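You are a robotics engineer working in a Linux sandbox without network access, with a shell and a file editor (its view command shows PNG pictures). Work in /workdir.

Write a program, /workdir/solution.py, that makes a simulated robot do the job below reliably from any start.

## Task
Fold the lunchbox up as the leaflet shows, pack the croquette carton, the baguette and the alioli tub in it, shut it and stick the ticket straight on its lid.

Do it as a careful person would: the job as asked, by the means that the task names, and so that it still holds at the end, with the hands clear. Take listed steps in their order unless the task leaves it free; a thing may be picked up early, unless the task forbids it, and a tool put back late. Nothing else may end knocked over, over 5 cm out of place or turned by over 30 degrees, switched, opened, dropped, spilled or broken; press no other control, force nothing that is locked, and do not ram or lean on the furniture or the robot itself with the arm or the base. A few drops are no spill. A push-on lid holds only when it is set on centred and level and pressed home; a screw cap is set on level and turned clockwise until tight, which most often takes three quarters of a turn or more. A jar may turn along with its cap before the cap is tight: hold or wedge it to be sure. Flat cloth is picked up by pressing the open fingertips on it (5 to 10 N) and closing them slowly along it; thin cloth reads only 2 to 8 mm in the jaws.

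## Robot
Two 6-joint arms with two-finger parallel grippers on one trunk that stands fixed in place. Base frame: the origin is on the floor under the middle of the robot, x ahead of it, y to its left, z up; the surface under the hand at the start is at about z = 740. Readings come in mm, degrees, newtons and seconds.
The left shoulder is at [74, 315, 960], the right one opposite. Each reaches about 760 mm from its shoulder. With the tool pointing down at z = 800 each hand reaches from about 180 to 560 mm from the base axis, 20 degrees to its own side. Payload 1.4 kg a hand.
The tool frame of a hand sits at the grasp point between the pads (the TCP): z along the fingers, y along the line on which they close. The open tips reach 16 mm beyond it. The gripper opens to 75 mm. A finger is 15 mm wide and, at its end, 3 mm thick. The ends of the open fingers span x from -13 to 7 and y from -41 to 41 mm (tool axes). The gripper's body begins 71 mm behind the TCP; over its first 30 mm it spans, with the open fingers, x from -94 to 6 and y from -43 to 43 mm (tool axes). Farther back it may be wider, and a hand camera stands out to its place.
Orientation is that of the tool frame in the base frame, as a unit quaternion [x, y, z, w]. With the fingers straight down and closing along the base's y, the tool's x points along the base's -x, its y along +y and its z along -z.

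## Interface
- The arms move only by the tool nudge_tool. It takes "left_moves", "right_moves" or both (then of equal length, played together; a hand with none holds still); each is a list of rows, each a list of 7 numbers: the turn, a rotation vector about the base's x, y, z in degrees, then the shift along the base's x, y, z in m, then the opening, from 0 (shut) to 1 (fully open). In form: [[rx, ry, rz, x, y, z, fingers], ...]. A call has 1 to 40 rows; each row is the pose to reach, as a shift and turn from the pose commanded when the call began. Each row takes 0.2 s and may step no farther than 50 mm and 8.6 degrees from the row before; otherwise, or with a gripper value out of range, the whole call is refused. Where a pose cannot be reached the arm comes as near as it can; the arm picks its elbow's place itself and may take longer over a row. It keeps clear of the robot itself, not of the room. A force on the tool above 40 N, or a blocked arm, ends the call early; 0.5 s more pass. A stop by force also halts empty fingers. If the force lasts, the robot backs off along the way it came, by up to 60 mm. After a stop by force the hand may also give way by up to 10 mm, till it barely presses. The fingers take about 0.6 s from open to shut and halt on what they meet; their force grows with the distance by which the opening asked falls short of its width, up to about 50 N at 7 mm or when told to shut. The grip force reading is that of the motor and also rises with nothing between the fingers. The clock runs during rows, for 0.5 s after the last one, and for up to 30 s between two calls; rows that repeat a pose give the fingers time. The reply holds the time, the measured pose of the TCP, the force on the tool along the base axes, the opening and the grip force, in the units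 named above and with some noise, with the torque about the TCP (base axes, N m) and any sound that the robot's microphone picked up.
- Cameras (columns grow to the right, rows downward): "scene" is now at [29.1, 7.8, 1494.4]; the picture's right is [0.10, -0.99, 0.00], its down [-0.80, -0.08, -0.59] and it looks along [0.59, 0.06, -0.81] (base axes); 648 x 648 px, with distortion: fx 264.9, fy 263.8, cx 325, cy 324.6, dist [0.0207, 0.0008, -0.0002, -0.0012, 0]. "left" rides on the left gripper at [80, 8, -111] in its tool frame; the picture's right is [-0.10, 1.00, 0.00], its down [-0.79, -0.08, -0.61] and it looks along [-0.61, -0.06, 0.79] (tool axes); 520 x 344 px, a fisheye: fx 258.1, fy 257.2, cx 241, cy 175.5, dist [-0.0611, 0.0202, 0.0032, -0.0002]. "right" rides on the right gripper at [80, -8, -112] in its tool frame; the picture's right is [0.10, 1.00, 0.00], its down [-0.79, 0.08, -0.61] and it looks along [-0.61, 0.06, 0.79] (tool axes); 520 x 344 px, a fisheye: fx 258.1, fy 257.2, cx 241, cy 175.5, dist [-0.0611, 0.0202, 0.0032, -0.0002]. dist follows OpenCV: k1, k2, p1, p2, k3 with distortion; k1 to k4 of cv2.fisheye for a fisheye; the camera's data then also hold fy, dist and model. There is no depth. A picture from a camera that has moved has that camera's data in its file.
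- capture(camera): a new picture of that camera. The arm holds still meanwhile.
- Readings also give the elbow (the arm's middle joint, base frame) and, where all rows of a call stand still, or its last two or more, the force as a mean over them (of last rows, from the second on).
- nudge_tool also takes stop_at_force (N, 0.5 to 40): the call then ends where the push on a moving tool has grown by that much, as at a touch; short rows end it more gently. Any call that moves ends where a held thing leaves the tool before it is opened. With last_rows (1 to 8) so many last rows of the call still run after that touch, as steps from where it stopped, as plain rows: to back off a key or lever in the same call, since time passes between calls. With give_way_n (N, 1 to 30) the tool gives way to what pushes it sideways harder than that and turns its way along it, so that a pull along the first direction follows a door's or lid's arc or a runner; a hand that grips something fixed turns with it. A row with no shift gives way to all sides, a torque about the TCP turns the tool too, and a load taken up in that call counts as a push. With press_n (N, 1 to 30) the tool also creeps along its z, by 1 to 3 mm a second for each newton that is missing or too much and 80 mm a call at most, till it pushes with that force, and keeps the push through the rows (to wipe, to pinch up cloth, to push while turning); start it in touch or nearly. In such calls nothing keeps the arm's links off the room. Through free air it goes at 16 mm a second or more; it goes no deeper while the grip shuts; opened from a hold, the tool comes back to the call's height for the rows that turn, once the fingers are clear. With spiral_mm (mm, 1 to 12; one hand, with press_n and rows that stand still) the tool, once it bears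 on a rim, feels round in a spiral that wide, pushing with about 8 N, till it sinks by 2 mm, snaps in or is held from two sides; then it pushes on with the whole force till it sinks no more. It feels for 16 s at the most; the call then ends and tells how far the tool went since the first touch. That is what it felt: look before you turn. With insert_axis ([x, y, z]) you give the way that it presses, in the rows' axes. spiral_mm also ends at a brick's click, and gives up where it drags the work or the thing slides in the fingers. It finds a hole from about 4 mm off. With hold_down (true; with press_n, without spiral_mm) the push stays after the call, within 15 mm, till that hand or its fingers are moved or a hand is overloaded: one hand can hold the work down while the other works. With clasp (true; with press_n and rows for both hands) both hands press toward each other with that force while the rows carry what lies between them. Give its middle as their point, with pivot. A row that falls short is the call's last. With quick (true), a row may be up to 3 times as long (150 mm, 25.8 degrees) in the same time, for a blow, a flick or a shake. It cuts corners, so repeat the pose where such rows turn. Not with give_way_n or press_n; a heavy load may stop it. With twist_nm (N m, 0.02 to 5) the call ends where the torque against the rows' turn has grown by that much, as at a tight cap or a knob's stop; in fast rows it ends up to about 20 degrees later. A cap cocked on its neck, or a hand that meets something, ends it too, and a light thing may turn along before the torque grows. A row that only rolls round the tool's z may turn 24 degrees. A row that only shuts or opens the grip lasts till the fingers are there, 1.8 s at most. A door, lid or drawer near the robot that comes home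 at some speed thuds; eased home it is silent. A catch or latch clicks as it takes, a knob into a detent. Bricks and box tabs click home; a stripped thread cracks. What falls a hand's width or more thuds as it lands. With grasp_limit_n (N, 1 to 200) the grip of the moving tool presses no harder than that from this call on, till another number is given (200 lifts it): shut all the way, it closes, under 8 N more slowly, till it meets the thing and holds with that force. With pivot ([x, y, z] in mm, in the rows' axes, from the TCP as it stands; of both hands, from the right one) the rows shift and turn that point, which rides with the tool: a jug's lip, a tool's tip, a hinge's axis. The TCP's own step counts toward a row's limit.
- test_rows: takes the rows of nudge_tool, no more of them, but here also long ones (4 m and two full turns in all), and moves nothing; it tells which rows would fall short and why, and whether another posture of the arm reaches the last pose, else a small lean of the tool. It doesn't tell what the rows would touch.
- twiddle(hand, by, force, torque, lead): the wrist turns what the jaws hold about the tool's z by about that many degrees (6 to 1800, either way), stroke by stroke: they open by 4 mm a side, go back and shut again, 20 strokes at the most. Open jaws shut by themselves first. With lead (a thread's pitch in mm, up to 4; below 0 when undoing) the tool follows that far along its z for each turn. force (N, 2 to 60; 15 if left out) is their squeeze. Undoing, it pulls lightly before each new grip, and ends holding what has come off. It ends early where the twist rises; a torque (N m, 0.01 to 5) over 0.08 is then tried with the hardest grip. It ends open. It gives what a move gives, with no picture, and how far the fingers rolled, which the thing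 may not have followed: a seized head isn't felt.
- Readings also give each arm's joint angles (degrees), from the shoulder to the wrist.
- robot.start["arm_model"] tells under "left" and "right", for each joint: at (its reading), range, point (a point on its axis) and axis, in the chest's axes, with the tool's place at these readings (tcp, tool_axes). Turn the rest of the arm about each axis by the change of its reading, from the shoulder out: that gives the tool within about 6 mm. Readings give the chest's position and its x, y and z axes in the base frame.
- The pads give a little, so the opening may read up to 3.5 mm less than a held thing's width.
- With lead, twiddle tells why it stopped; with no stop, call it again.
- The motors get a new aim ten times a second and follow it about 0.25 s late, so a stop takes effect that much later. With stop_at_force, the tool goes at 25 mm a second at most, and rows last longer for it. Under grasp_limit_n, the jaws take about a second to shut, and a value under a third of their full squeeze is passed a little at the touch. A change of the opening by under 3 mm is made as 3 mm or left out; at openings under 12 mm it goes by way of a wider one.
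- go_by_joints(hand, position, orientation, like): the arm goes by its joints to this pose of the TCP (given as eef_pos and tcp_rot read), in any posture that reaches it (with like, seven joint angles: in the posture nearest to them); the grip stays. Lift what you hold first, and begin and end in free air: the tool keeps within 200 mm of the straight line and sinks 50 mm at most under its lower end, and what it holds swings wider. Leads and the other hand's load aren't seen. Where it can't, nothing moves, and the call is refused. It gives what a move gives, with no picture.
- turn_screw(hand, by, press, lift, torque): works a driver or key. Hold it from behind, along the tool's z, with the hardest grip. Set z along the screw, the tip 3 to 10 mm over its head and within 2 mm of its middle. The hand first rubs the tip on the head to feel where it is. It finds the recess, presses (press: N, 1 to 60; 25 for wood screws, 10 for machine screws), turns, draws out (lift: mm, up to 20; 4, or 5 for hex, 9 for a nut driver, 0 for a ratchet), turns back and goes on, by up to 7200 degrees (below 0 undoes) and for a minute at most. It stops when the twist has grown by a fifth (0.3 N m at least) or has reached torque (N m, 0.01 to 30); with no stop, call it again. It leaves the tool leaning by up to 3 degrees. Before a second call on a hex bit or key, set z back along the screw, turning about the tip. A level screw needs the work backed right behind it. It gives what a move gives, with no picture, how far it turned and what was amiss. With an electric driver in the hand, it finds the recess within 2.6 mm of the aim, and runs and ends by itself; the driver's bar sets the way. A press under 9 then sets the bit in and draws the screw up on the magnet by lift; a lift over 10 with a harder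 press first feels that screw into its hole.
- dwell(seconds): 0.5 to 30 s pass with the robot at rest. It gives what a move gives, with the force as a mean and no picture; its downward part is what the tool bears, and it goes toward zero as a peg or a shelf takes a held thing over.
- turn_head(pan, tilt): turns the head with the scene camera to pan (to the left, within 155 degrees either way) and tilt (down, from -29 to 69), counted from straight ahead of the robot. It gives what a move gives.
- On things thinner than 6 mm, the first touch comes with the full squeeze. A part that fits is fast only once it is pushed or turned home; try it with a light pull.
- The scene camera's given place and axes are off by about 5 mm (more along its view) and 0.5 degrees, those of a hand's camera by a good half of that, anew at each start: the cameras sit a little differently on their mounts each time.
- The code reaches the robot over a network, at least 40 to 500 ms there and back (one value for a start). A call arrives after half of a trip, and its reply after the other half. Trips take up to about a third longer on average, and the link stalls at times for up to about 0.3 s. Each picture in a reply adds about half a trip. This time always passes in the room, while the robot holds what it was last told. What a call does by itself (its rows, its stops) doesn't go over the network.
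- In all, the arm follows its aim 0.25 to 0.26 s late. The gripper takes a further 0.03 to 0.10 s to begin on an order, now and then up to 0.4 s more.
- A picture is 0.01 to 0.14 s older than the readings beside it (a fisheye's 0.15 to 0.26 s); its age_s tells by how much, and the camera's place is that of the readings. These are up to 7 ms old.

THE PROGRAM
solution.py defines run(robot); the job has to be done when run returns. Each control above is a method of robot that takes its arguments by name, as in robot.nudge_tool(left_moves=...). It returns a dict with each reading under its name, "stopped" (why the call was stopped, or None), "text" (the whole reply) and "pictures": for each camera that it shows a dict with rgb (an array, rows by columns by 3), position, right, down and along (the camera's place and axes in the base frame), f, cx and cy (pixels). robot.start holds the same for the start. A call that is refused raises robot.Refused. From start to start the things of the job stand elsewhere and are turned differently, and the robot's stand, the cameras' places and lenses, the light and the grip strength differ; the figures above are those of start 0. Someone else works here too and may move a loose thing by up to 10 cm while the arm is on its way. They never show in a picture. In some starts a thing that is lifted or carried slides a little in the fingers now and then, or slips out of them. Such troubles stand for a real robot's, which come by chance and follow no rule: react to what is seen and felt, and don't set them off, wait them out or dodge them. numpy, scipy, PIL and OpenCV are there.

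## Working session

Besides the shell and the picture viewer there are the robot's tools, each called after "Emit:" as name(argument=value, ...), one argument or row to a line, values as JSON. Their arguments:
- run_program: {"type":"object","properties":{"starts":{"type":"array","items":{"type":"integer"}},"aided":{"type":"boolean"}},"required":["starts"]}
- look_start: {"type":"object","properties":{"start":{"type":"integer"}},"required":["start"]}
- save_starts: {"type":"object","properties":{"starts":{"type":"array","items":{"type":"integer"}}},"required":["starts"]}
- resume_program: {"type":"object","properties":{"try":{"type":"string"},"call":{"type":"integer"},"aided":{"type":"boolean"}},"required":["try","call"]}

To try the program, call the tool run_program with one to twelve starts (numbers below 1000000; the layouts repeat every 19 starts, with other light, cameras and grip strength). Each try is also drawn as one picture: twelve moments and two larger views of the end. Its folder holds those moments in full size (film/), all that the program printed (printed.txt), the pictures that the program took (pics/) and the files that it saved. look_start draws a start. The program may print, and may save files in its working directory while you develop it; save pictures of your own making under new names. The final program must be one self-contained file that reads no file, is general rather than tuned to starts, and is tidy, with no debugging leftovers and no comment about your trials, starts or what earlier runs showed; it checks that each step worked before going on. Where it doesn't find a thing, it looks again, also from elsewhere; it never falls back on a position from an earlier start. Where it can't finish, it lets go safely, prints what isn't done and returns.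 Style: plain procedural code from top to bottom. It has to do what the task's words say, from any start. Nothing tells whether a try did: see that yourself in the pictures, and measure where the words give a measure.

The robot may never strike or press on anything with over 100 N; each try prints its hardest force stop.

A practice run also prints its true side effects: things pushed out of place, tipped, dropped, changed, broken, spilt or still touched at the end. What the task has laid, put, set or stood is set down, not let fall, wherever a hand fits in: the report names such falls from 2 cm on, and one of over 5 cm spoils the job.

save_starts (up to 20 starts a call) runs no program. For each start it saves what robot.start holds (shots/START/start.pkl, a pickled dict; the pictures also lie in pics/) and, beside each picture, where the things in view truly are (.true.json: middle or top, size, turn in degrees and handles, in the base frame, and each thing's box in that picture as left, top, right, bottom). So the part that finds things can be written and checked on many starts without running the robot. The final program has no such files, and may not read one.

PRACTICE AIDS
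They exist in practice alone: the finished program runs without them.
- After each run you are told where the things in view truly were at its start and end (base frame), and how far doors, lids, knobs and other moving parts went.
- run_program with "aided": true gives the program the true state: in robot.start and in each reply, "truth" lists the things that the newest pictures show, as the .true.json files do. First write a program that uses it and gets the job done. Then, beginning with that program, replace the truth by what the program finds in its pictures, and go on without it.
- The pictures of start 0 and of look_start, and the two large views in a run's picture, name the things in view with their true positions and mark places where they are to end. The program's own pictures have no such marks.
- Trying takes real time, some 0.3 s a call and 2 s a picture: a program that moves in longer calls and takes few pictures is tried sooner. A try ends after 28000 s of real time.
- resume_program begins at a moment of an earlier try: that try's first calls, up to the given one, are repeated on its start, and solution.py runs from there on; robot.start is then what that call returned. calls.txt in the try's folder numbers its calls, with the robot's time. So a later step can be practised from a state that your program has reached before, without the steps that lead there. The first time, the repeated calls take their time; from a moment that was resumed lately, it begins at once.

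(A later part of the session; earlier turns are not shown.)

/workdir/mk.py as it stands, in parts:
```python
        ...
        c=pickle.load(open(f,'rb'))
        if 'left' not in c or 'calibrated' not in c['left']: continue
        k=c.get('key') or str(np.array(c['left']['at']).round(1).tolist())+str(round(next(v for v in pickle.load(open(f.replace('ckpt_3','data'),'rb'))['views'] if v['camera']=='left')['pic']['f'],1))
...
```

```bash
cd /workdir && sed -i "s/if 'left' not in c or 'calibrated' not in c\['left'\]: continue/if 'key' not in c or 'calibrated' not in c['left']: continue/" mk.py && python3 mk.py && OMP_NUM_THREADS=1 python3 tmp/mock.py 0 2>&1 | tail -2; python3 mk.py --final && python3 tmp/lint.py; wc solution.py; cat src/c_sight.py; ls runs/109_start152/pics | wc -l; ls runs/109_start152/pics | tail -3
```

```text
#3234 stick the ticket on: the ticket has moved
0 3660.7999999999724
unused top set()
2200 lines
 2199 13365 99607 solution.py


# ---------------------------------------------------------------- seeing

def project(view, points, pose=None):
    p, R = pose or view["pose"]
    x, y, z = ((points - p) @ R).T
    k = view["dist"]
    if view["model"] == "fisheye":
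        r = np.hypot(x, y) + 1e-9
        angle = np.arctan2(r, z)
        scale = angle * np.polyval([*k[::-1], 1], angle ** 2) / r
        x, y = x * scale, y * scale
    else:
        x, y = x / np.maximum(z, 1), y / np.maximum(z, 1)
        r2 = x * x + y * y
        scale = np.polyval([k[4], k[1], k[0], 1], np.minimum(r2, 4)) + 2 * k[2] * y + 2 * k[3] * x
        x, y = x * scale + k[3] * r2, y * scale + k[2] * r2
    return np.c_[view["f"] * x + view["cx"], view["fy"] * y + view["cy"]]


def camera_pose(view, calibration=None):
    camera = view["camera"]
    c = S[camera]["calibration"] if calibration is None else calibration
    if camera == "scene":
        return view["position"] + view["axes"] @ c[3:], view["axes"] @ rot(c[:3])
    (p, R), (shift, turn) = true_chain(camera, view["q"], c)[:2], S[camera]["mount"]
    return p + R @ (shift - TIP + c[9:12]), R @ rot(c[6:9]) @ turn


def block(low, high, count=4):
    return np.stack(np.meshgrid(*np.linspace(low, high, count).T), -1).reshape(-1, 3)


def hand_shapes(gap):
    """Clouds of points in the tool's frame for the two fingers, their rail, the wrist, the camera's stalk and the camera."""
    half, rail = gap / 2, max(45, gap / 2 + 18)
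    finger = np.concatenate([block((max(z - 19, -80), half, z), (7, half + min(8 - 0.3 * z, 24), z), 2) for z in np.linspace(-70, 16, 15)])
    return [finger, finger * [1, -1, 1], block((-96, -rail, -100), (7, rail, -69)), block((-76, -32, -240), (-12, 32, -85)),
            block((-10, -10, -132), (75, 10, -108)), block((70, -26, -136), (106, 26, -100))]


def hand_cloud(p, R, gap):
    return (np.concatenate(hand_shapes(gap)) - TIP) @ R.T + p


def robot_parts(camera):
    """Clouds of points whose hulls cover the robot."""
    parts = []
    for hand in HANDS:
        p, R, joints, axes = true_chain(hand, S[hand]["q"])
        parts += [(shape - TIP) @ R.T + p for shape in hand_shapes(gap_of(hand))[:3 if hand == camera else 6]]
        arm = [*joints[1:3], joints[2] + 60 * unit(cross(joints[3] - joints[2], axes[2])), *joints[3:5]]
        if hand != camera:
            parts += [np.concatenate([block(q - 33, q + 33, 2) for q in np.linspace(a, b, 5)]) for a, b in zip(arm, arm[1:])]
    return parts + [block((-100, y, 850), (160, y + 100, 868)) for y in range(-500, 500, 100)]


def snap(camera):
    """A picture, with its camera's pose, how light and how card-coloured it is, and what the robot hides."""
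    view = dict(S["robot"].capture(camera=camera)["pictures"][camera], camera=camera, q=S[camera].get("q"))
    view["axes"] = camera_axes(view)
    view["pose"] = eye, axes = camera_pose(view)
    red, green, blue = np.log(cv2.GaussianBlur(view["rgb"].astype(np.float32), (0, 0), 0.7) + 3).transpose(2, 0, 1)
    hidden = cv2.morphologyEx(np.uint8(view["rgb"].max(2) < 20), cv2.MORPH_OPEN, np.ones((5, 5)))
    for part in robot_parts(camera):
        part = part[unit(part - eye) @ axes[:, 2] > 0.2]
        if len(part) > 2:
            cv2.fillConvexPoly(hidden, cv2.convexHull(np.int32(project(view, part).round())), 1)
    tone, margin = green - blue - 0.45 * (red - green), 9 if camera in HANDS else 3
    return dict(view, light=green, white=blue, tone=tone, crust=tone + 0.15 * green, hidden=cv2.dilate(hidden, np.ones((margin, margin))))


def sample(image, pixels, outside=0.0):
    return map_coordinates(image, [pixels[..., 1], pixels[..., 0]], order=int(image.dtype != np.uint8), cval=outside)


def plan_view(view, key, low, high, height, step):
    """The picture laid on a level plane, its rows along x and its columns along y, and where it is clear."""
    x, y = np.meshgrid(np.arange(low[0], high[0], step), np.arange(low[1], high[1], step), indexing="ij")
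    pixels = project(view, np.c_[x.ravel(), y.ravel(), np.full(x.size, TABLE + height)]).reshape(*x.shape, 2)
    return sample(view[key], pixels), 1 - sample(view["hidden"], pixels, 1).astype(np.float32)


def find_steps(view, key, pixels, normals, reach, least, either=False):
    """For each pixel, how far along its normal the picture falls off, and whether it does so clearly."""
    offsets = np.arange(-reach - 3, reach + 3.1, 0.5)
    line = pixels[:, None] + offsets[:, None] * normals[:, None]
    beside = (normals[:, ::-1] * [1, -1])[:, None]
    profile = sum(sample(view[key], line + k * beside) for k in (-1, 0, 1)) / 3
    clear = sample(view["hidden"], line, 1) == 0
    fall = (profile[:, :-6] - profile[:, 6:]) * (clear[:, :-6] & clear[:, 6:])
    fall, offsets = np.abs(fall) if either else fall, offsets[3:-3]
    best = np.argmax((np.minimum(fall, 2 * least + 0.2 * fall) * np.exp(-0.35 * (offsets / reach) ** 2))[:, 3:-3], 1) + 3
    near = np.take_along_axis(fall, best[:, None] + np.arange(-3, 4), 1)
    weights = np.maximum(near - 0.6 * near[:, 3:4], 0) + 1e-9
    shown = clear[:, clear.shape[1] // 2]
    return offsets[best] + 0.5 * weights @ np.arange(-3, 4) / weights.sum(1), (near[:, 3] > least) & shown, shown


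def picture_normals(view, points, tangents, outward, pose=None):
    pixels = project(view, points, pose)
    normals = unit(project(view, points + tangents, pose) - pixels)[:, ::-1] * [1, -1]
    return pixels, normals * np.sign(((project(view, points + outward, pose) - pixels) * normals).sum(1))[:, None]


def match_box(view, pose, frames, reach):
    """Pairs the rims that stand out against the background with the steps in colour near them."""
    points = box_rims(frames)
    outward = np.concatenate([o @ R.T for (_, o), (R, _) in zip(RIMS, frames)])
    faces = np.concatenate([np.tile(R[:, 2], (len(o), 1)) for (_, o), (R, _) in zip(RIMS, frames)])
    tangents = cross(faces, outward)
    away = unit(cross(unit(points - pose[0]), tangents))
    away *= np.sign((away * outward).sum(1))[:, None]
    thickness = 1.5 * faces * np.clip(5 * (faces * away).sum(1), -1, 1)[:, None]
    free = (points - pose[0]) @ pose[1][:, 2] > 30
    for beyond in (2.5, 7):
        free &= first_hit(frames, pose[0], points + beyond * away - pose[0])[1] < 0
    index = np.flatnonzero(free)
    pixels, normals = picture_normals(view, (points + thickness)[index], tangents[index], away[index], pose)
    offsets, found, shown = find_steps(view, "tone", pixels, normals, reach, 0.045)
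    return dict(index=index[found], thickness=thickness[index[found]], normals=normals[found],
                pixels=(pixels + (offsets[:, None] + 0.25) * normals)[found], shown=shown.sum())


def box_errors(view, pose, points, match):
    return ((project(view, points[match["index"]] + match["thickness"], pose) - match["pixels"]) * match["normals"]).sum(1)


def improve(errors, x, spread, scale):
    """Two robust least-squares steps for unknowns x that are thought to lie within spread of zero."""
    for _ in range(2):
        e = errors(x)
        J = np.array([(errors(x + d) - e) / 0.01 for d in 0.01 * np.eye(len(x))])
        weighted = J * 0.15 / (scale ** 2 + e ** 2)
        x = x - np.linalg.solve(weighted @ J.T + np.diag(spread ** -2.0), weighted @ e + x / spread ** 2)
    return x


def search_box(view, reach, turn):
    """How well and where, so far and so much turned from its last place, the box as it is folded fits the card's colour best."""
    step, best = 5, (0, S["box"])
    low = S["box"][:2] - reach
    tone, clear = plan_view(view, "tone", low - (220, 300), low + 2 * reach + (400, 300), 0, step)
    tone = np.clip(tone, 0.1, 0.24) * clear
    cells = np.stack(np.meshgrid(np.arange(-220, 400, step), np.arange(-300, 300, step), 0, indexing="ij"), -1)[:, :, 0]
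    rays = (cells + above(S["box"], 0) - view["pose"][0]).reshape(-1, 3)
    for yaw in S["box"][2] + np.arange(-turn, turn + 1, 3):
        frames = panel_frames(vec(*S["box"][:2], yaw), S["folds"])
        inside = np.float32(first_hit(frames, view["pose"][0], rays)[1] >= 0).reshape(cells.shape[:2])
        score = 0
        for sign, band in ((1, inside - cv2.erode(inside, np.ones((15, 15)))), (-1, cv2.dilate(inside, np.ones((9, 9))) - inside)):
            count = cv2.matchTemplate(clear, band, cv2.TM_CCORR)
            score = score + sign * cv2.matchTemplate(tone, band, cv2.TM_CCORR) / (count + 1) - (count < 0.5 * band.sum())
        if score.max() > best[0]:
            best = (score.max(), vec(*(low + step * np.array(np.unravel_index(score.argmax(), score.shape))), yaw))
    return best


def calibrate_scene():
    """Finds the flat blank, and by its outline how the scene camera sits."""
    park(*HANDS)
    S["box"] = vec(350, 0, 0)
    view = snap("scene")
    box, x = search_box(view, 300, 48)[1], np.zeros(9)

    def errors(x):
        return box_errors(view, camera_pose(view, x[3:]), box_rims(panel_frames(box + x[:3], {})), match)

    for reach in (6, 4, 2, 2):
        match = match_box(view, camera_pose(view, x[3:]), panel_frames(box + x[:3], {}), reach)
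        x = improve(errors, x, vec(50, 50, 10, 0.4, 0.4, 0.4, 3, 3, 8), max(0.5, reach / 6))
    S["box"], S["scene"]["calibration"] = box + x[:3], x[3:]
    require((np.abs(errors(x)) < 1).sum() > max(100, 0.6 * match["shown"]), "the flat lunchbox was not found")
    S["seen"] = (S["box"], {})


# Places from which a hand looks at the blank: ahead, to its own side, height, turn, swing and tilt.
TOUR = [(-30, 200, 200, 20, 20, 0), (-30, 120, 190, 0, 5, 0), (-40, 0, 110, 0, 0, 0), (10, -30, 130, 0, 30, 12),
        (0, 60, 120, -40, 15, 0), (70, 90, 110, 0, 0, -20), (-20, 100, 130, 0, 40, 0), (-40, 70, 100, 90, 0, 0),
        (-20, 10, 130, 90, 0, 55), (-40, 50, 130, 90, 25, -25), (20, 110, 150, 90, 42, 0), (130, 260, 170, 80, 10, 45),
        (60, 340, 170, 70, 30, 0), (-60, 280, 160, 50, 10, 0)]


def fit_arm(hand, views):
    frames, x = panel_frames(S["box"], {}), np.zeros(18)
    points = box_rims(frames)

    def errors(x):
        return np.concatenate([box_errors(v, camera_pose(v, USUAL_CALIBRATION + x), points, m) for v, m in zip(views, matches)])

    for reach in (40, 30, 20, 12, 6, 3, 3):
        matches = [match_box(v, camera_pose(v, USUAL_CALIBRATION + x), frames, reach) for v in views]
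        x = improve(errors, x, CALIBRATION_SPREAD, max(0.7, reach / 6))
    probe("arm", x.round(1), (np.abs(errors(x)) < 1).sum(), sum(m["shown"] for m in matches))
    require((np.abs(errors(x)) < 1).sum() > 0.5 * sum(m["shown"] for m in matches), "its pictures do not fit the flat lunchbox")
    S[hand].update(calibration=USUAL_CALIBRATION + x, calibrated=True)


def calibrate_arm(hand):
    """Has the hand look at the flat blank from many places, to learn where its fingertips and camera really are."""
    s, box, views = SIDE[hand], S["box"], []
    centre = vec(np.clip(box[0], 355, 400), np.clip(box[1], -50, 50), TABLE)
    for ahead, aside, height, turn, swing, tilt in TOUR:
        go(hand, way(centre + vec(ahead, s * aside, height), attitude(180 - s * turn, swing, s * tilt), speed=250), way(rows=3))
        views.append(snap(hand))
    park(hand)
    accept(fit_views([snap("scene")], (), 1))
    require(norm(S["box"] - box) < 2.5, "the lunchbox was moved meanwhile")
    fit_arm(hand, views)
392
949_right.png
950_scene.json
950_scene.png
```

Emit:
run_program(
  starts=[209,210,211,212,213,214,215,216,217,218],
)

```text
start 209: the program ran to its end; ended at 1562 s after 1026 calls; force stops 1, the hardest at 40 N; side effects: none; picture: runs/110_start209/film.png
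truly, at the start (base frame, mm): lunchbox middle [313.0, 19.0, 741.0], turned -72.0 degrees; croquette carton middle [469.0, 294.0, 756.0], turned 56.0 degrees; lunchbox inside top [317.0, 20.0, 743.0], turned -72.0 degrees; baguette middle [677.0, 387.0, 755.0], turned -51.0 degrees; alioli tub middle [497.0, 415.0, 762.0], turned 90.0 degrees; ticket middle [498.0, -266.0, 815.0], turned -70.0 degrees; lunchbox left back ear middle [360.0, 169.0, 741.0], turned to 0.0 degrees (shut 90.0, open 0.0); lunchbox left inner wall middle [248.0, 213.0, 741.0], turned to 0.0 degrees (shut 90.0, open 0.0); lunchbox right front ear middle [266.0, -131.0, 741.0], turned to -0.0 degrees (shut 90.0, open 0.0); lunchbox left lid wing middle [452.0, 187.0, 741.0], turned to 0.0 degrees (shut 90.0, open 0.0); lunchbox left wall top middle [259.0, 180.0, 741.0], turned to 0.0 degrees (shut 90.0, open 0.0); lunchbox front wall middle [225.0, -10.0, 741.0], turned to 0.0 degrees (shut 90.0, open 0.0); lunchbox right outer wall middle [356.0, -109.0, 741.0], turned to 0.0 degrees (shut 90.0, open 0.0); lunchbox left outer wall middle [270.0, 147.0, 741.0], turned to 0.0 degrees (shut 90.0, open 0.0); lunchbox right wall top middle [367.0, -142.0, 741.0], turned to 0.0 degrees (shut 90.0, open 0.0); lunchbox right inner wall middle [378.0, -175.0, 741.0], turned to 0.0 degrees (shut 90.0, open 0.0)
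truly, at the end (base frame, mm): ticket middle [404.0, -30.0, 804.0], turned -92.0 degrees; lunchbox left wall top middle [401.0, 92.0, 804.0], turned to 90.9 degrees (shut 90.0, open 0.0); label feeder middle [538.0, -251.0, 777.0], turned -70.0 degrees; lunchbox right wall top middle [397.0, -108.0, 804.0], turned to 92.1 degrees (shut 90.0, open 0.0); lunchbox left outer wall middle [401.0, 95.0, 773.0], turned to 89.6 degrees (shut 90.0, open 0.0); lunchbox left inner wall middle [401.0, 88.0, 773.0], turned to 88.4 degrees (shut 90.0, open 0.0); lunchbox left lid wing middle [401.0, 84.0, 779.0], turned to 89.1 degrees (shut 90.0, open 0.0); lunchbox right outer wall middle [397.0, -112.0, 773.0], turned to 89.6 degrees (shut 90.0, open 0.0); lunchbox right inner wall middle [398.0, -104.0, 773.0], turned to 87.2 degrees (shut 90.0, open 0.0); lunchbox right lid wing middle [398.0, -100.0, 779.0], turned to 89.0 degrees (shut 90.0, open 0.0)
truly, parts that move: lunchbox left back ear turns from 90 (shut) to 0 (open) degrees: 0 at the start, 0 to 172 on the way, 89.5 at the end; lunchbox left inner wall turns from 90 (shut) to 0 (open) degrees: 0 at the start, 0 to 96.3 on the way, 88.4 at the end; lunchbox right front ear turns from 90 (shut) to 0 (open) degrees: -0 at the start, -0 to 172 on the way, 89.5 at the end; lunchbox left lid wing turns from 90 (shut) to 0 (open) degrees: 0 at the start, -1.3 to 155.6 on the way, 89.1 at the end; lunchbox left wall top turns from 90 (shut) to 0 (open) degrees: 0 at the start, 0 to 99.4 on the way, 90.9 at the end; lunchbox front wall turns from 90 (shut) to 0 (open) degrees: 0 at the start, 0 to 125.5 on the way, 89.3 at the end; lunchbox right outer wall turns from 90 (shut) to 0 (open) degrees: 0 at the start, 0 to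 90.4 on the way, 89.6 at the end; lunchbox left outer wall turns from 90 (shut) to 0 (open) degrees: 0 at the start, 0 to 90.4 on the way, 89.6 at the end
pack the baguette: something slipped out of the fingers
pack the baguette: the baguette has moved
pack the baguette: something slipped out of the fingers

start 210: the program ran to its end; ended at 1183 s after 920 calls; force stops 0; side effects: none; picture: runs/110_start210/film.png
truly, at the start (base frame, mm): lunchbox middle [303.0, 20.0, 741.0], turned -99.0 degrees; croquette carton middle [639.0, 238.0, 756.0], turned -94.0 degrees; lunchbox inside top [307.0, 20.0, 743.0], turned -99.0 degrees; baguette middle [487.0, 228.0, 755.0], turned -50.0 degrees; alioli tub middle [265.0, 286.0, 762.0], turned 88.0 degrees; ticket middle [371.0, -409.0, 815.0], turned -100.0 degrees; lunchbox right outer wall middle [282.0, -113.0, 741.0], turned to 0.0 degrees (shut 90.0, open 0.0); lunchbox right front ear middle [193.0, -91.0, 741.0], turned to -0.0 degrees (shut 90.0, open 0.0); lunchbox front wall middle [211.0, 35.0, 741.0], turned to 0.0 degrees (shut 90.0, open 0.0); lunchbox right wall top middle [277.0, -147.0, 741.0], turned to 0.0 degrees (shut 90.0, open 0.0); lunchbox right back ear middle [374.0, -119.0, 741.0], turned to 0.0 degrees (shut 90.0, open 0.0); lunchbox back wall middle [395.0, 6.0, 741.0], turned to -0.0 degrees (shut 90.0, open 0.0); lunchbox right inner wall middle [272.0, -181.0, 741.0], turned to 0.0 degrees (shut 90.0, open 0.0); lunchbox left outer wall middle [323.0, 154.0, 741.0], turned to 0.0 degrees (shut 90.0, open 0.0); lunchbox left wall top middle [329.0, 188.0, 741.0], turned to 0.0 degrees (shut 90.0, open 0.0); lunchbox left front ear middle [232.0, 160.0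, 741.0], turned to -0.0 degrees (shut 90.0, open 0.0)
truly, at the end (base frame, mm): ticket middle [386.0, -24.0, 804.0], turned -92.0 degrees; label feeder middle [414.0, -417.0, 777.0], turned -100.0 degrees; lunchbox right wall top middle [386.0, -104.0, 804.0], turned to 91.1 degrees (shut 90.0, open 0.0); lunchbox left wall top middle [389.0, 96.0, 805.0], turned to 90.2 degrees (shut 90.0, open 0.0); lunchbox right outer wall middle [385.0, -107.0, 773.0], turned to 89.6 degrees (shut 90.0, open 0.0); lunchbox right inner wall middle [386.0, -100.0, 773.0], turned to 88.2 degrees (shut 90.0, open 0.0); lunchbox right lid wing middle [386.0, -96.0, 779.0], turned to 89.1 degrees (shut 90.0, open 0.0); lunchbox left outer wall middle [389.0, 100.0, 773.0], turned to 89.6 degrees (shut 90.0, open 0.0); lunchbox left inner wall middle [389.0, 92.0, 773.0], turned to 89.2 degrees (shut 90.0, open 0.0); lunchbox left lid wing middle [389.0, 88.0, 779.0], turned to 89.1 degrees (shut 90.0, open 0.0)
truly, parts that move: lunchbox right outer wall turns from 90 (shut) to 0 (open) degrees: 0 at the start, 0 to 90.4 on the way, 89.6 at the end; lunchbox right front ear turns from 90 (shut) to 0 (open) degrees: -0 at the start, -0 to 166.5 on the way, 89.5 at the end; lunchbox front wall turns from 90 (shut) to 0 (open) degrees: 0 at the start, 0 to 126.2 on the way, 89.3 at the end; lunchbox right wall top turns from 90 (shut) to 0 (open) degrees: 0 at the start, 0 to 99.8 on the way, 91.1 at the end; lunchbox right back ear turns from 90 (shut) to 0 (open) degrees: 0 at the start, 0 to 172 on the way, 89.6 at the end; lunchbox back wall turns from 90 (shut) to 0 (open) degrees: -0 at the start, -0 to 91.2 on the way, 91 at the end; lunchbox right inner wall turns from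 90 (shut) to 0 (open) degrees: 0 at the start, 0 to 98.2 on the way, 88.2 at the end; lunchbox left outer wall turns from 90 (shut) to 0 (open) degrees: 0 at the start, 0 to 90.4 on the way, 89.6 at the end

start 211: the program ran to its end; ended at 1258 s after 988 calls; force stops 0; side effects: none; picture: runs/110_start211/film.png
truly, at the start (base frame, mm): lunchbox middle [408.0, 12.0, 741.0], turned -111.0 degrees; croquette carton middle [725.0, 191.0, 756.0], turned 180.0 degrees; lunchbox inside top [412.0, 11.0, 743.0], turned -111.0 degrees; baguette middle [525.0, 315.0, 755.0], turned -71.0 degrees; alioli tub middle [739.0, 339.0, 762.0], turned -168.0 degrees; ticket middle [731.0, -395.0, 815.0], turned -125.0 degrees; lunchbox right outer wall middle [360.0, -114.0, 741.0], turned to 0.0 degrees (shut 90.0, open 0.0); lunchbox right front ear middle [277.0, -74.0, 741.0], turned to -0.0 degrees (shut 90.0, open 0.0); lunchbox right wall top middle [348.0, -147.0, 741.0], turned to 0.0 degrees (shut 90.0, open 0.0); lunchbox right inner wall middle [336.0, -179.0, 741.0], turned to 0.0 degrees (shut 90.0, open 0.0); lunchbox right back ear middle [449.0, -140.0, 741.0], turned to 0.0 degrees (shut 90.0, open 0.0); lunchbox front wall middle [322.0, 45.0, 741.0], turned to 0.0 degrees (shut 90.0, open 0.0); lunchbox left front ear middle [368.0, 164.0, 741.0], turned to -0.0 degrees (shut 90.0, open 0.0); lunchbox back wall middle [495.0, -21.0, 741.0], turned to -0.0 degrees (shut 90.0, open 0.0); lunchbox left wall top middle [469.0, 171.0, 741.0], turned to 0.0 degrees (shut 90.0, open 0.0); lunchbox left inner wall middle [481.0, 203.0, 741.0], turned to 0.0 degrees (shut 90.0, open 0.0)
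truly, at the end (base frame, mm): ticket middle [397.0, -21.0, 804.0], turned -89.0 degrees; lunchbox left wall top middle [385.0, 100.0, 805.0], turned to 90.1 degrees (shut 90.0, open 0.0); lunchbox right wall top middle [394.0, -100.0, 804.0], turned to 90.5 degrees (shut 90.0, open 0.0); lunchbox left outer wall middle [385.0, 103.0, 773.0], turned to 89.6 degrees (shut 90.0, open 0.0); lunchbox left inner wall middle [385.0, 96.0, 773.0], turned to 89.3 degrees (shut 90.0, open 0.0); lunchbox left lid wing middle [386.0, 92.0, 779.0], turned to 89.1 degrees (shut 90.0, open 0.0); lunchbox right outer wall middle [394.0, -104.0, 773.0], turned to 89.6 degrees (shut 90.0, open 0.0); lunchbox right inner wall middle [394.0, -97.0, 773.0], turned to 88.8 degrees (shut 90.0, open 0.0); lunchbox right lid wing middle [394.0, -93.0, 779.0], turned to 89.1 degrees (shut 90.0, open 0.0)
truly, parts that move: lunchbox right outer wall turns from 90 (shut) to 0 (open) degrees: 0 at the start, 0 to 90.4 on the way, 89.6 at the end; lunchbox right front ear turns from 90 (shut) to 0 (open) degrees: -0 at the start, -5.9 to 172 on the way, 89.5 at the end; lunchbox right wall top turns from 90 (shut) to 0 (open) degrees: 0 at the start, 0 to 98.6 on the way, 90.5 at the end; lunchbox right inner wall turns from 90 (shut) to 0 (open) degrees: 0 at the start, 0 to 98.6 on the way, 88.8 at the end; lunchbox right back ear turns from 90 (shut) to 0 (open) degrees: 0 at the start, 0 to 172 on the way, 89.5 at the end; lunchbox front wall turns from 90 (shut) to 0 (open) degrees: 0 at the start, 0 to 120.6 on the way, 89.2 at the end; lunchbox left front ear turns from 90 (shut) to 0 (open) degrees: -0 at the start, -0 to 172 on the way, 89.5 at the end; lunchbox back wall turns from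 90 (shut) to 0 (open) degrees: -0 at the start, -0 to 91.2 on the way, 91.2 at the end
pack the alioli tub: the alioli tub has moved

start 212: the program ran to its end; ended at 1182 s after 851 calls; force stops 0; side effects: none; picture: runs/110_start212/film.png
truly, at the start (base frame, mm): lunchbox middle [347.0, 22.0, 741.0], turned -98.0 degrees; croquette carton middle [558.0, 348.0, 756.0], turned -30.0 degrees; lunchbox inside top [351.0, 22.0, 743.0], turned -98.0 degrees; baguette middle [303.0, 404.0, 755.0], turned -124.0 degrees; alioli tub middle [431.0, 369.0, 762.0], turned 38.0 degrees; ticket middle [405.0, -327.0, 815.0], turned -75.0 degrees; lunchbox right front ear middle [238.0, -91.0, 741.0], turned to -0.0 degrees (shut 90.0, open 0.0); lunchbox front wall middle [255.0, 35.0, 741.0], turned to 0.0 degrees (shut 90.0, open 0.0); lunchbox right outer wall middle [328.0, -111.0, 741.0], turned to 0.0 degrees (shut 90.0, open 0.0); lunchbox left inner wall middle [375.0, 225.0, 741.0], turned to 0.0 degrees (shut 90.0, open 0.0); lunchbox right wall top middle [323.0, -146.0, 741.0], turned to 0.0 degrees (shut 90.0, open 0.0); lunchbox left front ear middle [273.0, 161.0, 741.0], turned to -0.0 degrees (shut 90.0, open 0.0); lunchbox left wall top middle [370.0, 191.0, 741.0], turned to 0.0 degrees (shut 90.0, open 0.0); lunchbox left outer wall middle [365.0, 156.0, 741.0], turned to 0.0 degrees (shut 90.0, open 0.0); lunchbox right inner wall middle [319.0, -180.0, 741.0], turned to 0.0 degrees (shut 90.0, open 0.0); lunchbox right back ear middle [420.0, -116.0, 741.0], turned to 0.0 degrees (shut 90.0, open 0.0)
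truly, at the end (base frame, mm): ticket middle [384.0, -21.0, 805.0], turned -93.0 degrees; label feeder middle [446.0, -316.0, 777.0], turned -75.0 degrees; lunchbox left wall top middle [389.0, 96.0, 804.0], turned to 93.6 degrees (shut 90.0, open 0.0); lunchbox right wall top middle [373.0, -104.0, 804.0], turned to 90.4 degrees (shut 90.0, open 0.0); lunchbox left outer wall middle [389.0, 99.0, 773.0], turned to 89.6 degrees (shut 90.0, open 0.0); lunchbox right outer wall middle [372.0, -107.0, 773.0], turned to 89.6 degrees (shut 90.0, open 0.0); lunchbox left inner wall middle [389.0, 92.0, 773.0], turned to 85.7 degrees (shut 90.0, open 0.0); lunchbox left lid wing middle [389.0, 88.0, 779.0], turned to 89.0 degrees (shut 90.0, open 0.0); lunchbox right inner wall middle [373.0, -100.0, 773.0], turned to 88.9 degrees (shut 90.0, open 0.0)
truly, parts that move: lunchbox right front ear turns from 90 (shut) to 0 (open) degrees: -0 at the start, -0 to 168.4 on the way, 89.5 at the end; lunchbox front wall turns from 90 (shut) to 0 (open) degrees: 0 at the start, 0 to 129.2 on the way, 89.4 at the end; lunchbox right outer wall turns from 90 (shut) to 0 (open) degrees: 0 at the start, 0 to 90.4 on the way, 89.6 at the end; lunchbox left inner wall turns from 90 (shut) to 0 (open) degrees: 0 at the start, 0 to 108.5 on the way, 85.7 at the end; lunchbox right wall top turns from 90 (shut) to 0 (open) degrees: 0 at the start, -0.2 to 98.8 on the way, 90.4 at the end; lunchbox left front ear turns from 90 (shut) to 0 (open) degrees: -0 at the start, -1.1 to 172 on the way, 89.5 at the end; lunchbox left wall top turns from 90 (shut) to 0 (open) degrees: 0 at the start, 0 to 99.7 on the way, 93.6 at the end; lunchbox left outer wall turns from 90 (shut) to 0 (open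) degrees: 0 at the start, 0 to 90.4 on the way, 89.6 at the end

start 213: the program ran to its end; ended at 1302 s after 874 calls; force stops 1, the hardest at 40 N; side effects: none; picture: runs/110_start213/film.png
truly, at the start (base frame, mm): lunchbox middle [444.0, -32.0, 741.0], turned -69.0 degrees; croquette carton middle [621.0, 348.0, 756.0], turned -4.0 degrees; lunchbox inside top [447.0, -30.0, 743.0], turned -69.0 degrees; baguette middle [476.0, 380.0, 755.0], turned -166.0 degrees; alioli tub middle [664.0, 527.0, 762.0], turned -119.0 degrees; ticket middle [428.0, -394.0, 815.0], turned -93.0 degrees; label feeder middle [471.0, -396.0, 777.0], turned -93.0 degrees; lunchbox right front ear middle [403.0, -183.0, 741.0], turned to -0.0 degrees (shut 90.0, open 0.0); lunchbox right inner wall middle [516.0, -223.0, 741.0], turned to 0.0 degrees (shut 90.0, open 0.0); lunchbox right wall top middle [504.0, -191.0, 741.0], turned to 0.0 degrees (shut 90.0, open 0.0); lunchbox right outer wall middle [492.0, -158.0, 741.0], turned to 0.0 degrees (shut 90.0, open 0.0); lunchbox front wall middle [357.0, -65.0, 741.0], turned to 0.0 degrees (shut 90.0, open 0.0)
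truly, at the end (base frame, mm): ticket middle [399.0, -25.0, 804.0], turned -88.0 degrees; label feeder middle [471.0, -396.0, 777.0], turned -93.0 degrees; lunchbox right wall top middle [397.0, -103.0, 804.0], turned to 92.9 degrees (shut 90.0, open 0.0); lunchbox left wall top middle [393.0, 97.0, 805.0], turned to 89.7 degrees (shut 90.0, open 0.0); lunchbox right outer wall middle [397.0, -107.0, 773.0], turned to 89.6 degrees (shut 90.0, open 0.0); lunchbox left outer wall middle [393.0, 100.0, 773.0], turned to 89.6 degrees (shut 90.0, open 0.0); lunchbox right inner wall middle [397.0, -100.0, 773.0], turned to 86.4 degrees (shut 90.0, open 0.0); lunchbox right lid wing middle [397.0, -96.0, 779.0], turned to 89.0 degrees (shut 90.0, open 0.0); lunchbox left inner wall middle [393.0, 93.0, 774.0], turned to 89.6 degrees (shut 90.0, open 0.0); lunchbox left lid wing middle [394.0, 89.0, 779.0], turned to 89.1 degrees (shut 90.0, open 0.0)
truly, parts that move: lunchbox right front ear turns from 90 (shut) to 0 (open) degrees: -0 at the start, -10.2 to 172 on the way, 89.5 at the end; lunchbox right inner wall turns from 90 (shut) to 0 (open) degrees: 0 at the start, 0 to 108.1 on the way, 86.4 at the end; lunchbox right wall top turns from 90 (shut) to 0 (open) degrees: 0 at the start, 0 to 99.8 on the way, 92.9 at the end; lunchbox right outer wall turns from 90 (shut) to 0 (open) degrees: 0 at the start, 0 to 90.4 on the way, 89.6 at the end; lunchbox front wall turns from 90 (shut) to 0 (open) degrees: 0 at the start, 0 to 119.5 on the way, 89.3 at the end; lunchbox left inner wall turns from 90 (shut) to 0 (open) degrees: 0 at the start, 0 to 110.8 on the way, 89.6 at the end; lunchbox left wall top turns from 90 (shut) to 0 (open) degrees: 0 at the start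, 0 to 99.7 on the way, 89.7 at the end; lunchbox left outer wall turns from 90 (shut) to 0 (open) degrees: 0 at the start, 0 to 90.4 on the way, 89.6 at the end

start 214: the program ran to its end; ended at 1220 s after 939 calls; force stops 1, the hardest at 40 N; side effects: none; picture: runs/110_start214/film.png
truly, at the start (base frame, mm): lunchbox middle [352.0, 15.0, 741.0], turned -94.0 degrees; croquette carton middle [649.0, 224.0, 756.0], turned -86.0 degrees; lunchbox inside top [356.0, 14.0, 743.0], turned -94.0 degrees; baguette middle [661.0, 353.0, 755.0], turned 151.0 degrees; alioli tub middle [465.0, 390.0, 762.0], turned 42.0 degrees; ticket middle [598.0, -298.0, 815.0], turned -98.0 degrees; lunchbox left inner wall middle [365.0, 218.0, 741.0], turned to 0.0 degrees (shut 90.0, open 0.0); lunchbox left wall top middle [363.0, 184.0, 741.0], turned to 0.0 degrees (shut 90.0, open 0.0); lunchbox left outer wall middle [361.0, 149.0, 741.0], turned to 0.0 degrees (shut 90.0, open 0.0); lunchbox left front ear middle [269.0, 148.0, 741.0], turned to -0.0 degrees (shut 90.0, open 0.0); lunchbox left back ear middle [452.0, 136.0, 741.0], turned to 0.0 degrees (shut 90.0, open 0.0); lunchbox right front ear middle [252.0, -107.0, 741.0], turned to -0.0 degrees (shut 90.0, open 0.0); lunchbox front wall middle [260.0, 21.0, 741.0], turned to 0.0 degrees (shut 90.0, open 0.0); lunchbox right outer wall middle [343.0, -120.0, 741.0], turned to 0.0 degrees (shut 90.0, open 0.0); lunchbox right wall top middle [341.0, -155.0, 741.0], turned to 0.0 degrees (shut 90.0, open 0.0); lunchbox right inner wall middle [339.0, -189.0, 741.0], turned to 0.0 degrees (shut 90.0, open 0.0)
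truly, at the end (base frame, mm): ticket middle [397.0, -14.0, 804.0], turned -89.0 degrees; lunchbox left wall top middle [390.0, 110.0, 804.0], turned to 91.8 degrees (shut 90.0, open 0.0); lunchbox right wall top middle [397.0, -90.0, 804.0], turned to 90.5 degrees (shut 90.0, open 0.0); lunchbox left outer wall middle [390.0, 113.0, 773.0], turned to 89.6 degrees (shut 90.0, open 0.0); lunchbox right outer wall middle [398.0, -94.0, 773.0], turned to 89.6 degrees (shut 90.0, open 0.0); lunchbox left inner wall middle [390.0, 106.0, 773.0], turned to 87.5 degrees (shut 90.0, open 0.0); lunchbox left lid wing middle [390.0, 102.0, 779.0], turned to 89.0 degrees (shut 90.0, open 0.0); lunchbox right inner wall middle [397.0, -87.0, 773.0], turned to 88.8 degrees (shut 90.0, open 0.0); lunchbox right lid wing middle [397.0, -83.0, 779.0], turned to 89.1 degrees (shut 90.0, open 0.0)
truly, parts that move: lunchbox left inner wall turns from 90 (shut) to 0 (open) degrees: 0 at the start, 0 to 108.1 on the way, 87.5 at the end; lunchbox left wall top turns from 90 (shut) to 0 (open) degrees: 0 at the start, 0 to 99.1 on the way, 91.8 at the end; lunchbox left outer wall turns from 90 (shut) to 0 (open) degrees: 0 at the start, 0 to 90.4 on the way, 89.6 at the end; lunchbox left front ear turns from 90 (shut) to 0 (open) degrees: -0 at the start, -0 to 166.2 on the way, 89.5 at the end; lunchbox left back ear turns from 90 (shut) to 0 (open) degrees: 0 at the start, 0 to 172 on the way, 89.5 at the end; lunchbox right front ear turns from 90 (shut) to 0 (open) degrees: -0 at the start, -9.5 to 169.4 on the way, 89.5 at the end; lunchbox front wall turns from 90 (shut) to 0 (open) degrees: 0 at the start, 0 to 125.1 on the way, 89.2 at the end; lunchbox right outer wall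 turns from 90 (shut) to 0 (open) degrees: 0 at the start, 0 to 90.4 on the way, 89.6 at the end
pack the croquette carton: the croquette carton has moved

start 215: the program ran to its end; ended at 1484 s after 960 calls; force stops 1, the hardest at 40 N; side effects: none; picture: runs/110_start215/film.png
truly, at the start (base frame, mm): lunchbox middle [313.0, -139.0, 741.0], turned -78.0 degrees; croquette carton middle [693.0, 183.0, 756.0], turned -104.0 degrees; lunchbox inside top [317.0, -138.0, 743.0], turned -78.0 degrees; baguette middle [461.0, 197.0, 755.0], turned -85.0 degrees; alioli tub middle [425.0, 331.0, 762.0], turned 35.0 degrees; ticket middle [395.0, -450.0, 815.0], turned -113.0 degrees; lunchbox front wall middle [222.0, -158.0, 741.0], turned to 0.0 degrees (shut 90.0, open 0.0); lunchbox back wall middle [404.0, -120.0, 741.0], turned to -0.0 degrees (shut 90.0, open 0.0); lunchbox left outer wall middle [286.0, -7.0, 741.0], turned to 0.0 degrees (shut 90.0, open 0.0); lunchbox right outer wall middle [341.0, -271.0, 741.0], turned to 0.0 degrees (shut 90.0, open 0.0); lunchbox left front ear middle [198.0, -33.0, 741.0], turned to -0.0 degrees (shut 90.0, open 0.0); lunchbox right front ear middle [249.0, -282.0, 741.0], turned to -0.0 degrees (shut 90.0, open 0.0); lunchbox left back ear middle [377.0, 4.0, 741.0], turned to 0.0 degrees (shut 90.0, open 0.0); lunchbox right back ear middle [429.0, -245.0, 741.0], turned to 0.0 degrees (shut 90.0, open 0.0); lunchbox left wall top middle [279.0, 27.0, 741.0], turned to 0.0 degrees (shut 90.0, open 0.0); lunchbox right wall top middle [348.0, -305.0, 741.0], turned to 0.0 degrees (shut 90.0, open 0.0)
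truly, at the end (base frame, mm): ticket middle [399.0, -28.0, 804.0], turned -91.0 degrees; label feeder middle [435.0, -467.0, 777.0], turned -113.0 degrees; lunchbox right wall top middle [397.0, -107.0, 804.0], turned to 93.2 degrees (shut 90.0, open 0.0); lunchbox left wall top middle [398.0, 93.0, 804.0], turned to 91.9 degrees (shut 90.0, open 0.0); lunchbox right outer wall middle [397.0, -111.0, 773.0], turned to 89.6 degrees (shut 90.0, open 0.0); lunchbox left outer wall middle [398.0, 97.0, 773.0], turned to 89.6 degrees (shut 90.0, open 0.0); lunchbox right inner wall middle [397.0, -103.0, 773.0], turned to 86.1 degrees (shut 90.0, open 0.0); lunchbox right lid wing middle [397.0, -99.0, 779.0], turned to 89.0 degrees (shut 90.0, open 0.0); lunchbox left inner wall middle [398.0, 89.0, 773.0], turned to 87.5 degrees (shut 90.0, open 0.0); lunchbox left lid wing middle [399.0, 85.0, 779.0], turned to 89.0 degrees (shut 90.0, open 0.0)
truly, parts that move: lunchbox front wall turns from 90 (shut) to 0 (open) degrees: 0 at the start, 0 to 124.4 on the way, 89.3 at the end; lunchbox back wall turns from 90 (shut) to 0 (open) degrees: -0 at the start, -0 to 91.2 on the way, 91.1 at the end; lunchbox left outer wall turns from 90 (shut) to 0 (open) degrees: 0 at the start, 0 to 90.4 on the way, 89.6 at the end; lunchbox right outer wall turns from 90 (shut) to 0 (open) degrees: 0 at the start, 0 to 90.4 on the way, 89.6 at the end; lunchbox left front ear turns from 90 (shut) to 0 (open) degrees: -0 at the start, -0 to 169.9 on the way, 89.5 at the end; lunchbox right front ear turns from 90 (shut) to 0 (open) degrees: -0 at the start, -9.6 to 170.3 on the way, 89.5 at the end; lunchbox left back ear turns from 90 (shut) to 0 (open) degrees: 0 at the start,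 0 to 172 on the way, 89.5 at the end; lunchbox right back ear turns from 90 (shut) to 0 (open) degrees: 0 at the start, 0 to 172 on the way, 89.6 at the end

start 216: the program ran to its end; ended at 1197 s after 859 calls; force stops 0; side effects: none; picture: runs/110_start216/film.png
truly, at the start (base frame, mm): lunchbox middle [400.0, -27.0, 741.0], turned -106.0 degrees; croquette carton middle [625.0, 211.0, 756.0], turned 168.0 degrees; lunchbox inside top [404.0, -28.0, 743.0], turned -106.0 degrees; baguette middle [545.0, 323.0, 755.0], turned 168.0 degrees; alioli tub middle [486.0, 490.0, 762.0], turned -43.0 degrees; ticket middle [486.0, -320.0, 815.0], turned -81.0 degrees; lunchbox left front ear middle [347.0, 121.0, 741.0], turned to -0.0 degrees (shut 90.0, open 0.0); lunchbox left inner wall middle [456.0, 170.0, 741.0], turned to 0.0 degrees (shut 90.0, open 0.0); lunchbox right front ear middle [277.0, -124.0, 741.0], turned to -0.0 degrees (shut 90.0, open 0.0); lunchbox left wall top middle [447.0, 137.0, 741.0], turned to 0.0 degrees (shut 90.0, open 0.0); lunchbox front wall middle [311.0, -1.0, 741.0], turned to 0.0 degrees (shut 90.0, open 0.0); lunchbox left outer wall middle [437.0, 103.0, 741.0], turned to 0.0 degrees (shut 90.0, open 0.0); lunchbox right outer wall middle [363.0, -157.0, 741.0], turned to 0.0 degrees (shut 90.0, open 0.0); lunchbox right wall top middle [354.0, -190.0, 741.0], turned to 0.0 degrees (shut 90.0, open 0.0); lunchbox right inner wall middle [344.0, -223.0, 741.0], turned to 0.0 degrees (shut 90.0, open 0.0); lunchbox right back ear middle [453.0, -174.0, 741.0], turned to 0.0 degrees (shut 90.0, open 0.0)
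truly, at the end (base frame, mm): ticket middle [408.0, -20.0, 804.0], turned -90.0 degrees; label feeder middle [528.0, -314.0, 777.0], turned -81.0 degrees; lunchbox left wall top middle [401.0, 101.0, 804.0], turned to 93.3 degrees (shut 90.0, open 0.0); lunchbox left outer wall middle [401.0, 105.0, 773.0], turned to 89.6 degrees (shut 90.0, open 0.0); lunchbox right wall top middle [404.0, -99.0, 804.0], turned to 91.3 degrees (shut 90.0, open 0.0); lunchbox left inner wall middle [401.0, 98.0, 773.0], turned to 86.1 degrees (shut 90.0, open 0.0); lunchbox left lid wing middle [401.0, 94.0, 779.0], turned to 89.0 degrees (shut 90.0, open 0.0); lunchbox right outer wall middle [404.0, -102.0, 773.0], turned to 89.6 degrees (shut 90.0, open 0.0); lunchbox right inner wall middle [404.0, -95.0, 773.0], turned to 88.0 degrees (shut 90.0, open 0.0)
truly, parts that move: lunchbox left front ear turns from 90 (shut) to 0 (open) degrees: -0 at the start, -0 to 167.2 on the way, 89.5 at the end; lunchbox left inner wall turns from 90 (shut) to 0 (open) degrees: 0 at the start, 0 to 110.9 on the way, 86.1 at the end; lunchbox right front ear turns from 90 (shut) to 0 (open) degrees: -0 at the start, -10.2 to 172 on the way, 89.5 at the end; lunchbox left wall top turns from 90 (shut) to 0 (open) degrees: 0 at the start, 0 to 99.4 on the way, 93.3 at the end; lunchbox front wall turns from 90 (shut) to 0 (open) degrees: 0 at the start, 0 to 122.7 on the way, 89.3 at the end; lunchbox left outer wall turns from 90 (shut) to 0 (open) degrees: 0 at the start, 0 to 90.4 on the way, 89.6 at the end; lunchbox right outer wall turns from 90 (shut) to 0 (open) degrees: 0 at the start, 0 to 90.4 on the way, 89.6 at the end; lunchbox right wall top turns from 90 (shut) to 0 (open) degrees: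 0 at the start, 0 to 98.6 on the way, 91.3 at the end

start 217: the program ran to its end; ended at 1463 s after 916 calls; force stops 0; side effects: none; picture: runs/110_start217/film.png
truly, at the start (base frame, mm): lunchbox middle [432.0, -19.0, 741.0], turned -64.0 degrees; croquette carton middle [712.0, 230.0, 756.0], turned -166.0 degrees; lunchbox inside top [435.0, -17.0, 743.0], turned -64.0 degrees; baguette middle [501.0, 314.0, 755.0], turned -2.0 degrees; alioli tub middle [672.0, 366.0, 762.0], turned -1.0 degrees; ticket middle [652.0, -394.0, 815.0], turned -103.0 degrees; lunchbox front wall middle [348.0, -59.0, 741.0], turned to 0.0 degrees (shut 90.0, open 0.0); lunchbox right front ear middle [404.0, -173.0, 741.0], turned to -0.0 degrees (shut 90.0, open 0.0); lunchbox left front ear middle [294.0, 57.0, 741.0], turned to -0.0 degrees (shut 90.0, open 0.0); lunchbox right outer wall middle [490.0, -140.0, 741.0], turned to 0.0 degrees (shut 90.0, open 0.0); lunchbox right wall top middle [505.0, -172.0, 741.0], turned to 0.0 degrees (shut 90.0, open 0.0); lunchbox left outer wall middle [373.0, 103.0, 741.0], turned to 0.0 degrees (shut 90.0, open 0.0); lunchbox right inner wall middle [520.0, -203.0, 741.0], turned to 0.0 degrees (shut 90.0, open 0.0); lunchbox back wall middle [516.0, 22.0, 741.0], turned to -0.0 degrees (shut 90.0, open 0.0); lunchbox left wall top middle [358.0, 134.0, 741.0], turned to 0.0 degrees (shut 90.0, open 0.0); lunchbox right back ear middle [569.0, -94.0, 741.0], turned to 0.0 degrees (shut 90.0, open 0.0)
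truly, at the end (base frame, mm): ticket middle [393.0, -34.0, 804.0], turned -92.0 degrees; lunchbox right wall top middle [387.0, -109.0, 805.0], turned to 88.8 degrees (shut 90.0, open 0.0); lunchbox left wall top middle [389.0, 91.0, 805.0], turned to 90.4 degrees (shut 90.0, open 0.0); lunchbox right outer wall middle [387.0, -113.0, 773.0], turned to 89.6 degrees (shut 90.0, open 0.0); lunchbox right inner wall middle [387.0, -106.0, 774.0], turned to 90.6 degrees (shut 90.0, open 0.0); lunchbox right lid wing middle [387.0, -102.0, 779.0], turned to 89.1 degrees (shut 90.0, open 0.0); lunchbox left outer wall middle [389.0, 94.0, 773.0], turned to 89.6 degrees (shut 90.0, open 0.0); lunchbox left inner wall middle [389.0, 87.0, 773.0], turned to 89.0 degrees (shut 90.0, open 0.0); lunchbox left lid wing middle [389.0, 83.0, 779.0], turned to 89.1 degrees (shut 90.0, open 0.0)
truly, parts that move: lunchbox front wall turns from 90 (shut) to 0 (open) degrees: 0 at the start, 0 to 123.9 on the way, 89.3 at the end; lunchbox right front ear turns from 90 (shut) to 0 (open) degrees: -0 at the start, -0 to 172 on the way, 89.5 at the end; lunchbox left front ear turns from 90 (shut) to 0 (open) degrees: -0 at the start, -0 to 172 on the way, 89.5 at the end; lunchbox right outer wall turns from 90 (shut) to 0 (open) degrees: 0 at the start, 0 to 90.4 on the way, 89.6 at the end; lunchbox right wall top turns from 90 (shut) to 0 (open) degrees: 0 at the start, 0 to 98.6 on the way, 88.8 at the end; lunchbox left outer wall turns from 90 (shut) to 0 (open) degrees: 0 at the start, 0 to 90.4 on the way, 89.6 at the end; lunchbox right inner wall turns from 90 (shut) to 0 (open) degrees: 0 at the start, 0 to 110 on the way, 90.6 at the end; lunchbox back wall turns from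 90 (shut) to 0 (open) degrees: -0 at the start, -0 to 91.2 on the way, 91.1 at the end

start 218: the program ran to its end; ended at 1212 s after 873 calls; force stops 1, the hardest at 40 N; side effects: none; picture: runs/110_start218/film.png
truly, at the start (base frame, mm): lunchbox middle [322.0, -9.0, 741.0], turned -73.0 degrees; croquette carton middle [490.0, 334.0, 756.0], turned -24.0 degrees; lunchbox inside top [326.0, -7.0, 743.0], turned -73.0 degrees; baguette middle [499.0, 514.0, 755.0], turned 124.0 degrees; alioli tub middle [621.0, 377.0, 762.0], turned -119.0 degrees; ticket middle [533.0, -311.0, 815.0], turned -74.0 degrees; lunchbox front wall middle [234.0, -36.0, 741.0], turned to 0.0 degrees (shut 90.0, open 0.0); lunchbox right front ear middle [272.0, -157.0, 741.0], turned to -0.0 degrees (shut 90.0, open 0.0); lunchbox right outer wall middle [362.0, -138.0, 741.0], turned to 0.0 degrees (shut 90.0, open 0.0); lunchbox right wall top middle [372.0, -171.0, 741.0], turned to 0.0 degrees (shut 90.0, open 0.0); lunchbox left front ear middle [197.0, 87.0, 741.0], turned to -0.0 degrees (shut 90.0, open 0.0); lunchbox back wall middle [411.0, 19.0, 741.0], turned to -0.0 degrees (shut 90.0, open 0.0); lunchbox left outer wall middle [283.0, 121.0, 741.0], turned to 0.0 degrees (shut 90.0, open 0.0); lunchbox right inner wall middle [382.0, -204.0, 741.0], turned to 0.0 degrees (shut 90.0, open 0.0); lunchbox right back ear middle [447.0, -104.0, 741.0], turned to 0.0 degrees (shut 90.0, open 0.0); lunchbox left wall top middle [273.0, 154.0, 741.0], turned to 0.0 degrees (shut 90.0, open 0.0)
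truly, at the end (base frame, mm): ticket middle [401.0, -23.0, 804.0], turned -90.0 degrees; lunchbox right wall top middle [399.0, -98.0, 805.0], turned to 89.9 degrees (shut 90.0, open 0.0); lunchbox left wall top middle [395.0, 102.0, 804.0], turned to 92.7 degrees (shut 90.0, open 0.0); label feeder middle [574.0, -299.0, 777.0], turned -74.0 degrees; lunchbox right outer wall middle [399.0, -101.0, 773.0], turned to 89.6 degrees (shut 90.0, open 0.0); lunchbox left outer wall middle [395.0, 106.0, 773.0], turned to 89.6 degrees (shut 90.0, open 0.0); lunchbox right inner wall middle [399.0, -94.0, 774.0], turned to 89.5 degrees (shut 90.0, open 0.0); lunchbox left inner wall middle [395.0, 99.0, 773.0], turned to 86.7 degrees (shut 90.0, open 0.0); lunchbox left lid wing middle [395.0, 95.0, 779.0], turned to 89.0 degrees (shut 90.0, open 0.0)
truly, parts that move: lunchbox front wall turns from 90 (shut) to 0 (open) degrees: 0 at the start, 0 to 127.9 on the way, 89.2 at the end; lunchbox right front ear turns from 90 (shut) to 0 (open) degrees: -0 at the start, -0 to 169.5 on the way, 89.5 at the end; lunchbox right outer wall turns from 90 (shut) to 0 (open) degrees: 0 at the start, 0 to 90.4 on the way, 89.6 at the end; lunchbox right wall top turns from 90 (shut) to 0 (open) degrees: 0 at the start, 0 to 99.8 on the way, 89.9 at the end; lunchbox left front ear turns from 90 (shut) to 0 (open) degrees: -0 at the start, -2.7 to 168.1 on the way, 89.5 at the end; lunchbox back wall turns from 90 (shut) to 0 (open) degrees: -0 at the start, -0 to 91.2 on the way, 91.2 at the end; lunchbox left outer wall turns from 90 (shut) to 0 (open) degrees: 0 at the start, 0 to 90.4 on the way, 89.6 at the end; lunchbox right inner wall turns from 90 (shut) to 0 (open) degrees: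 0 at the start, 0 to 107.2 on the way, 89.5 at the end
```

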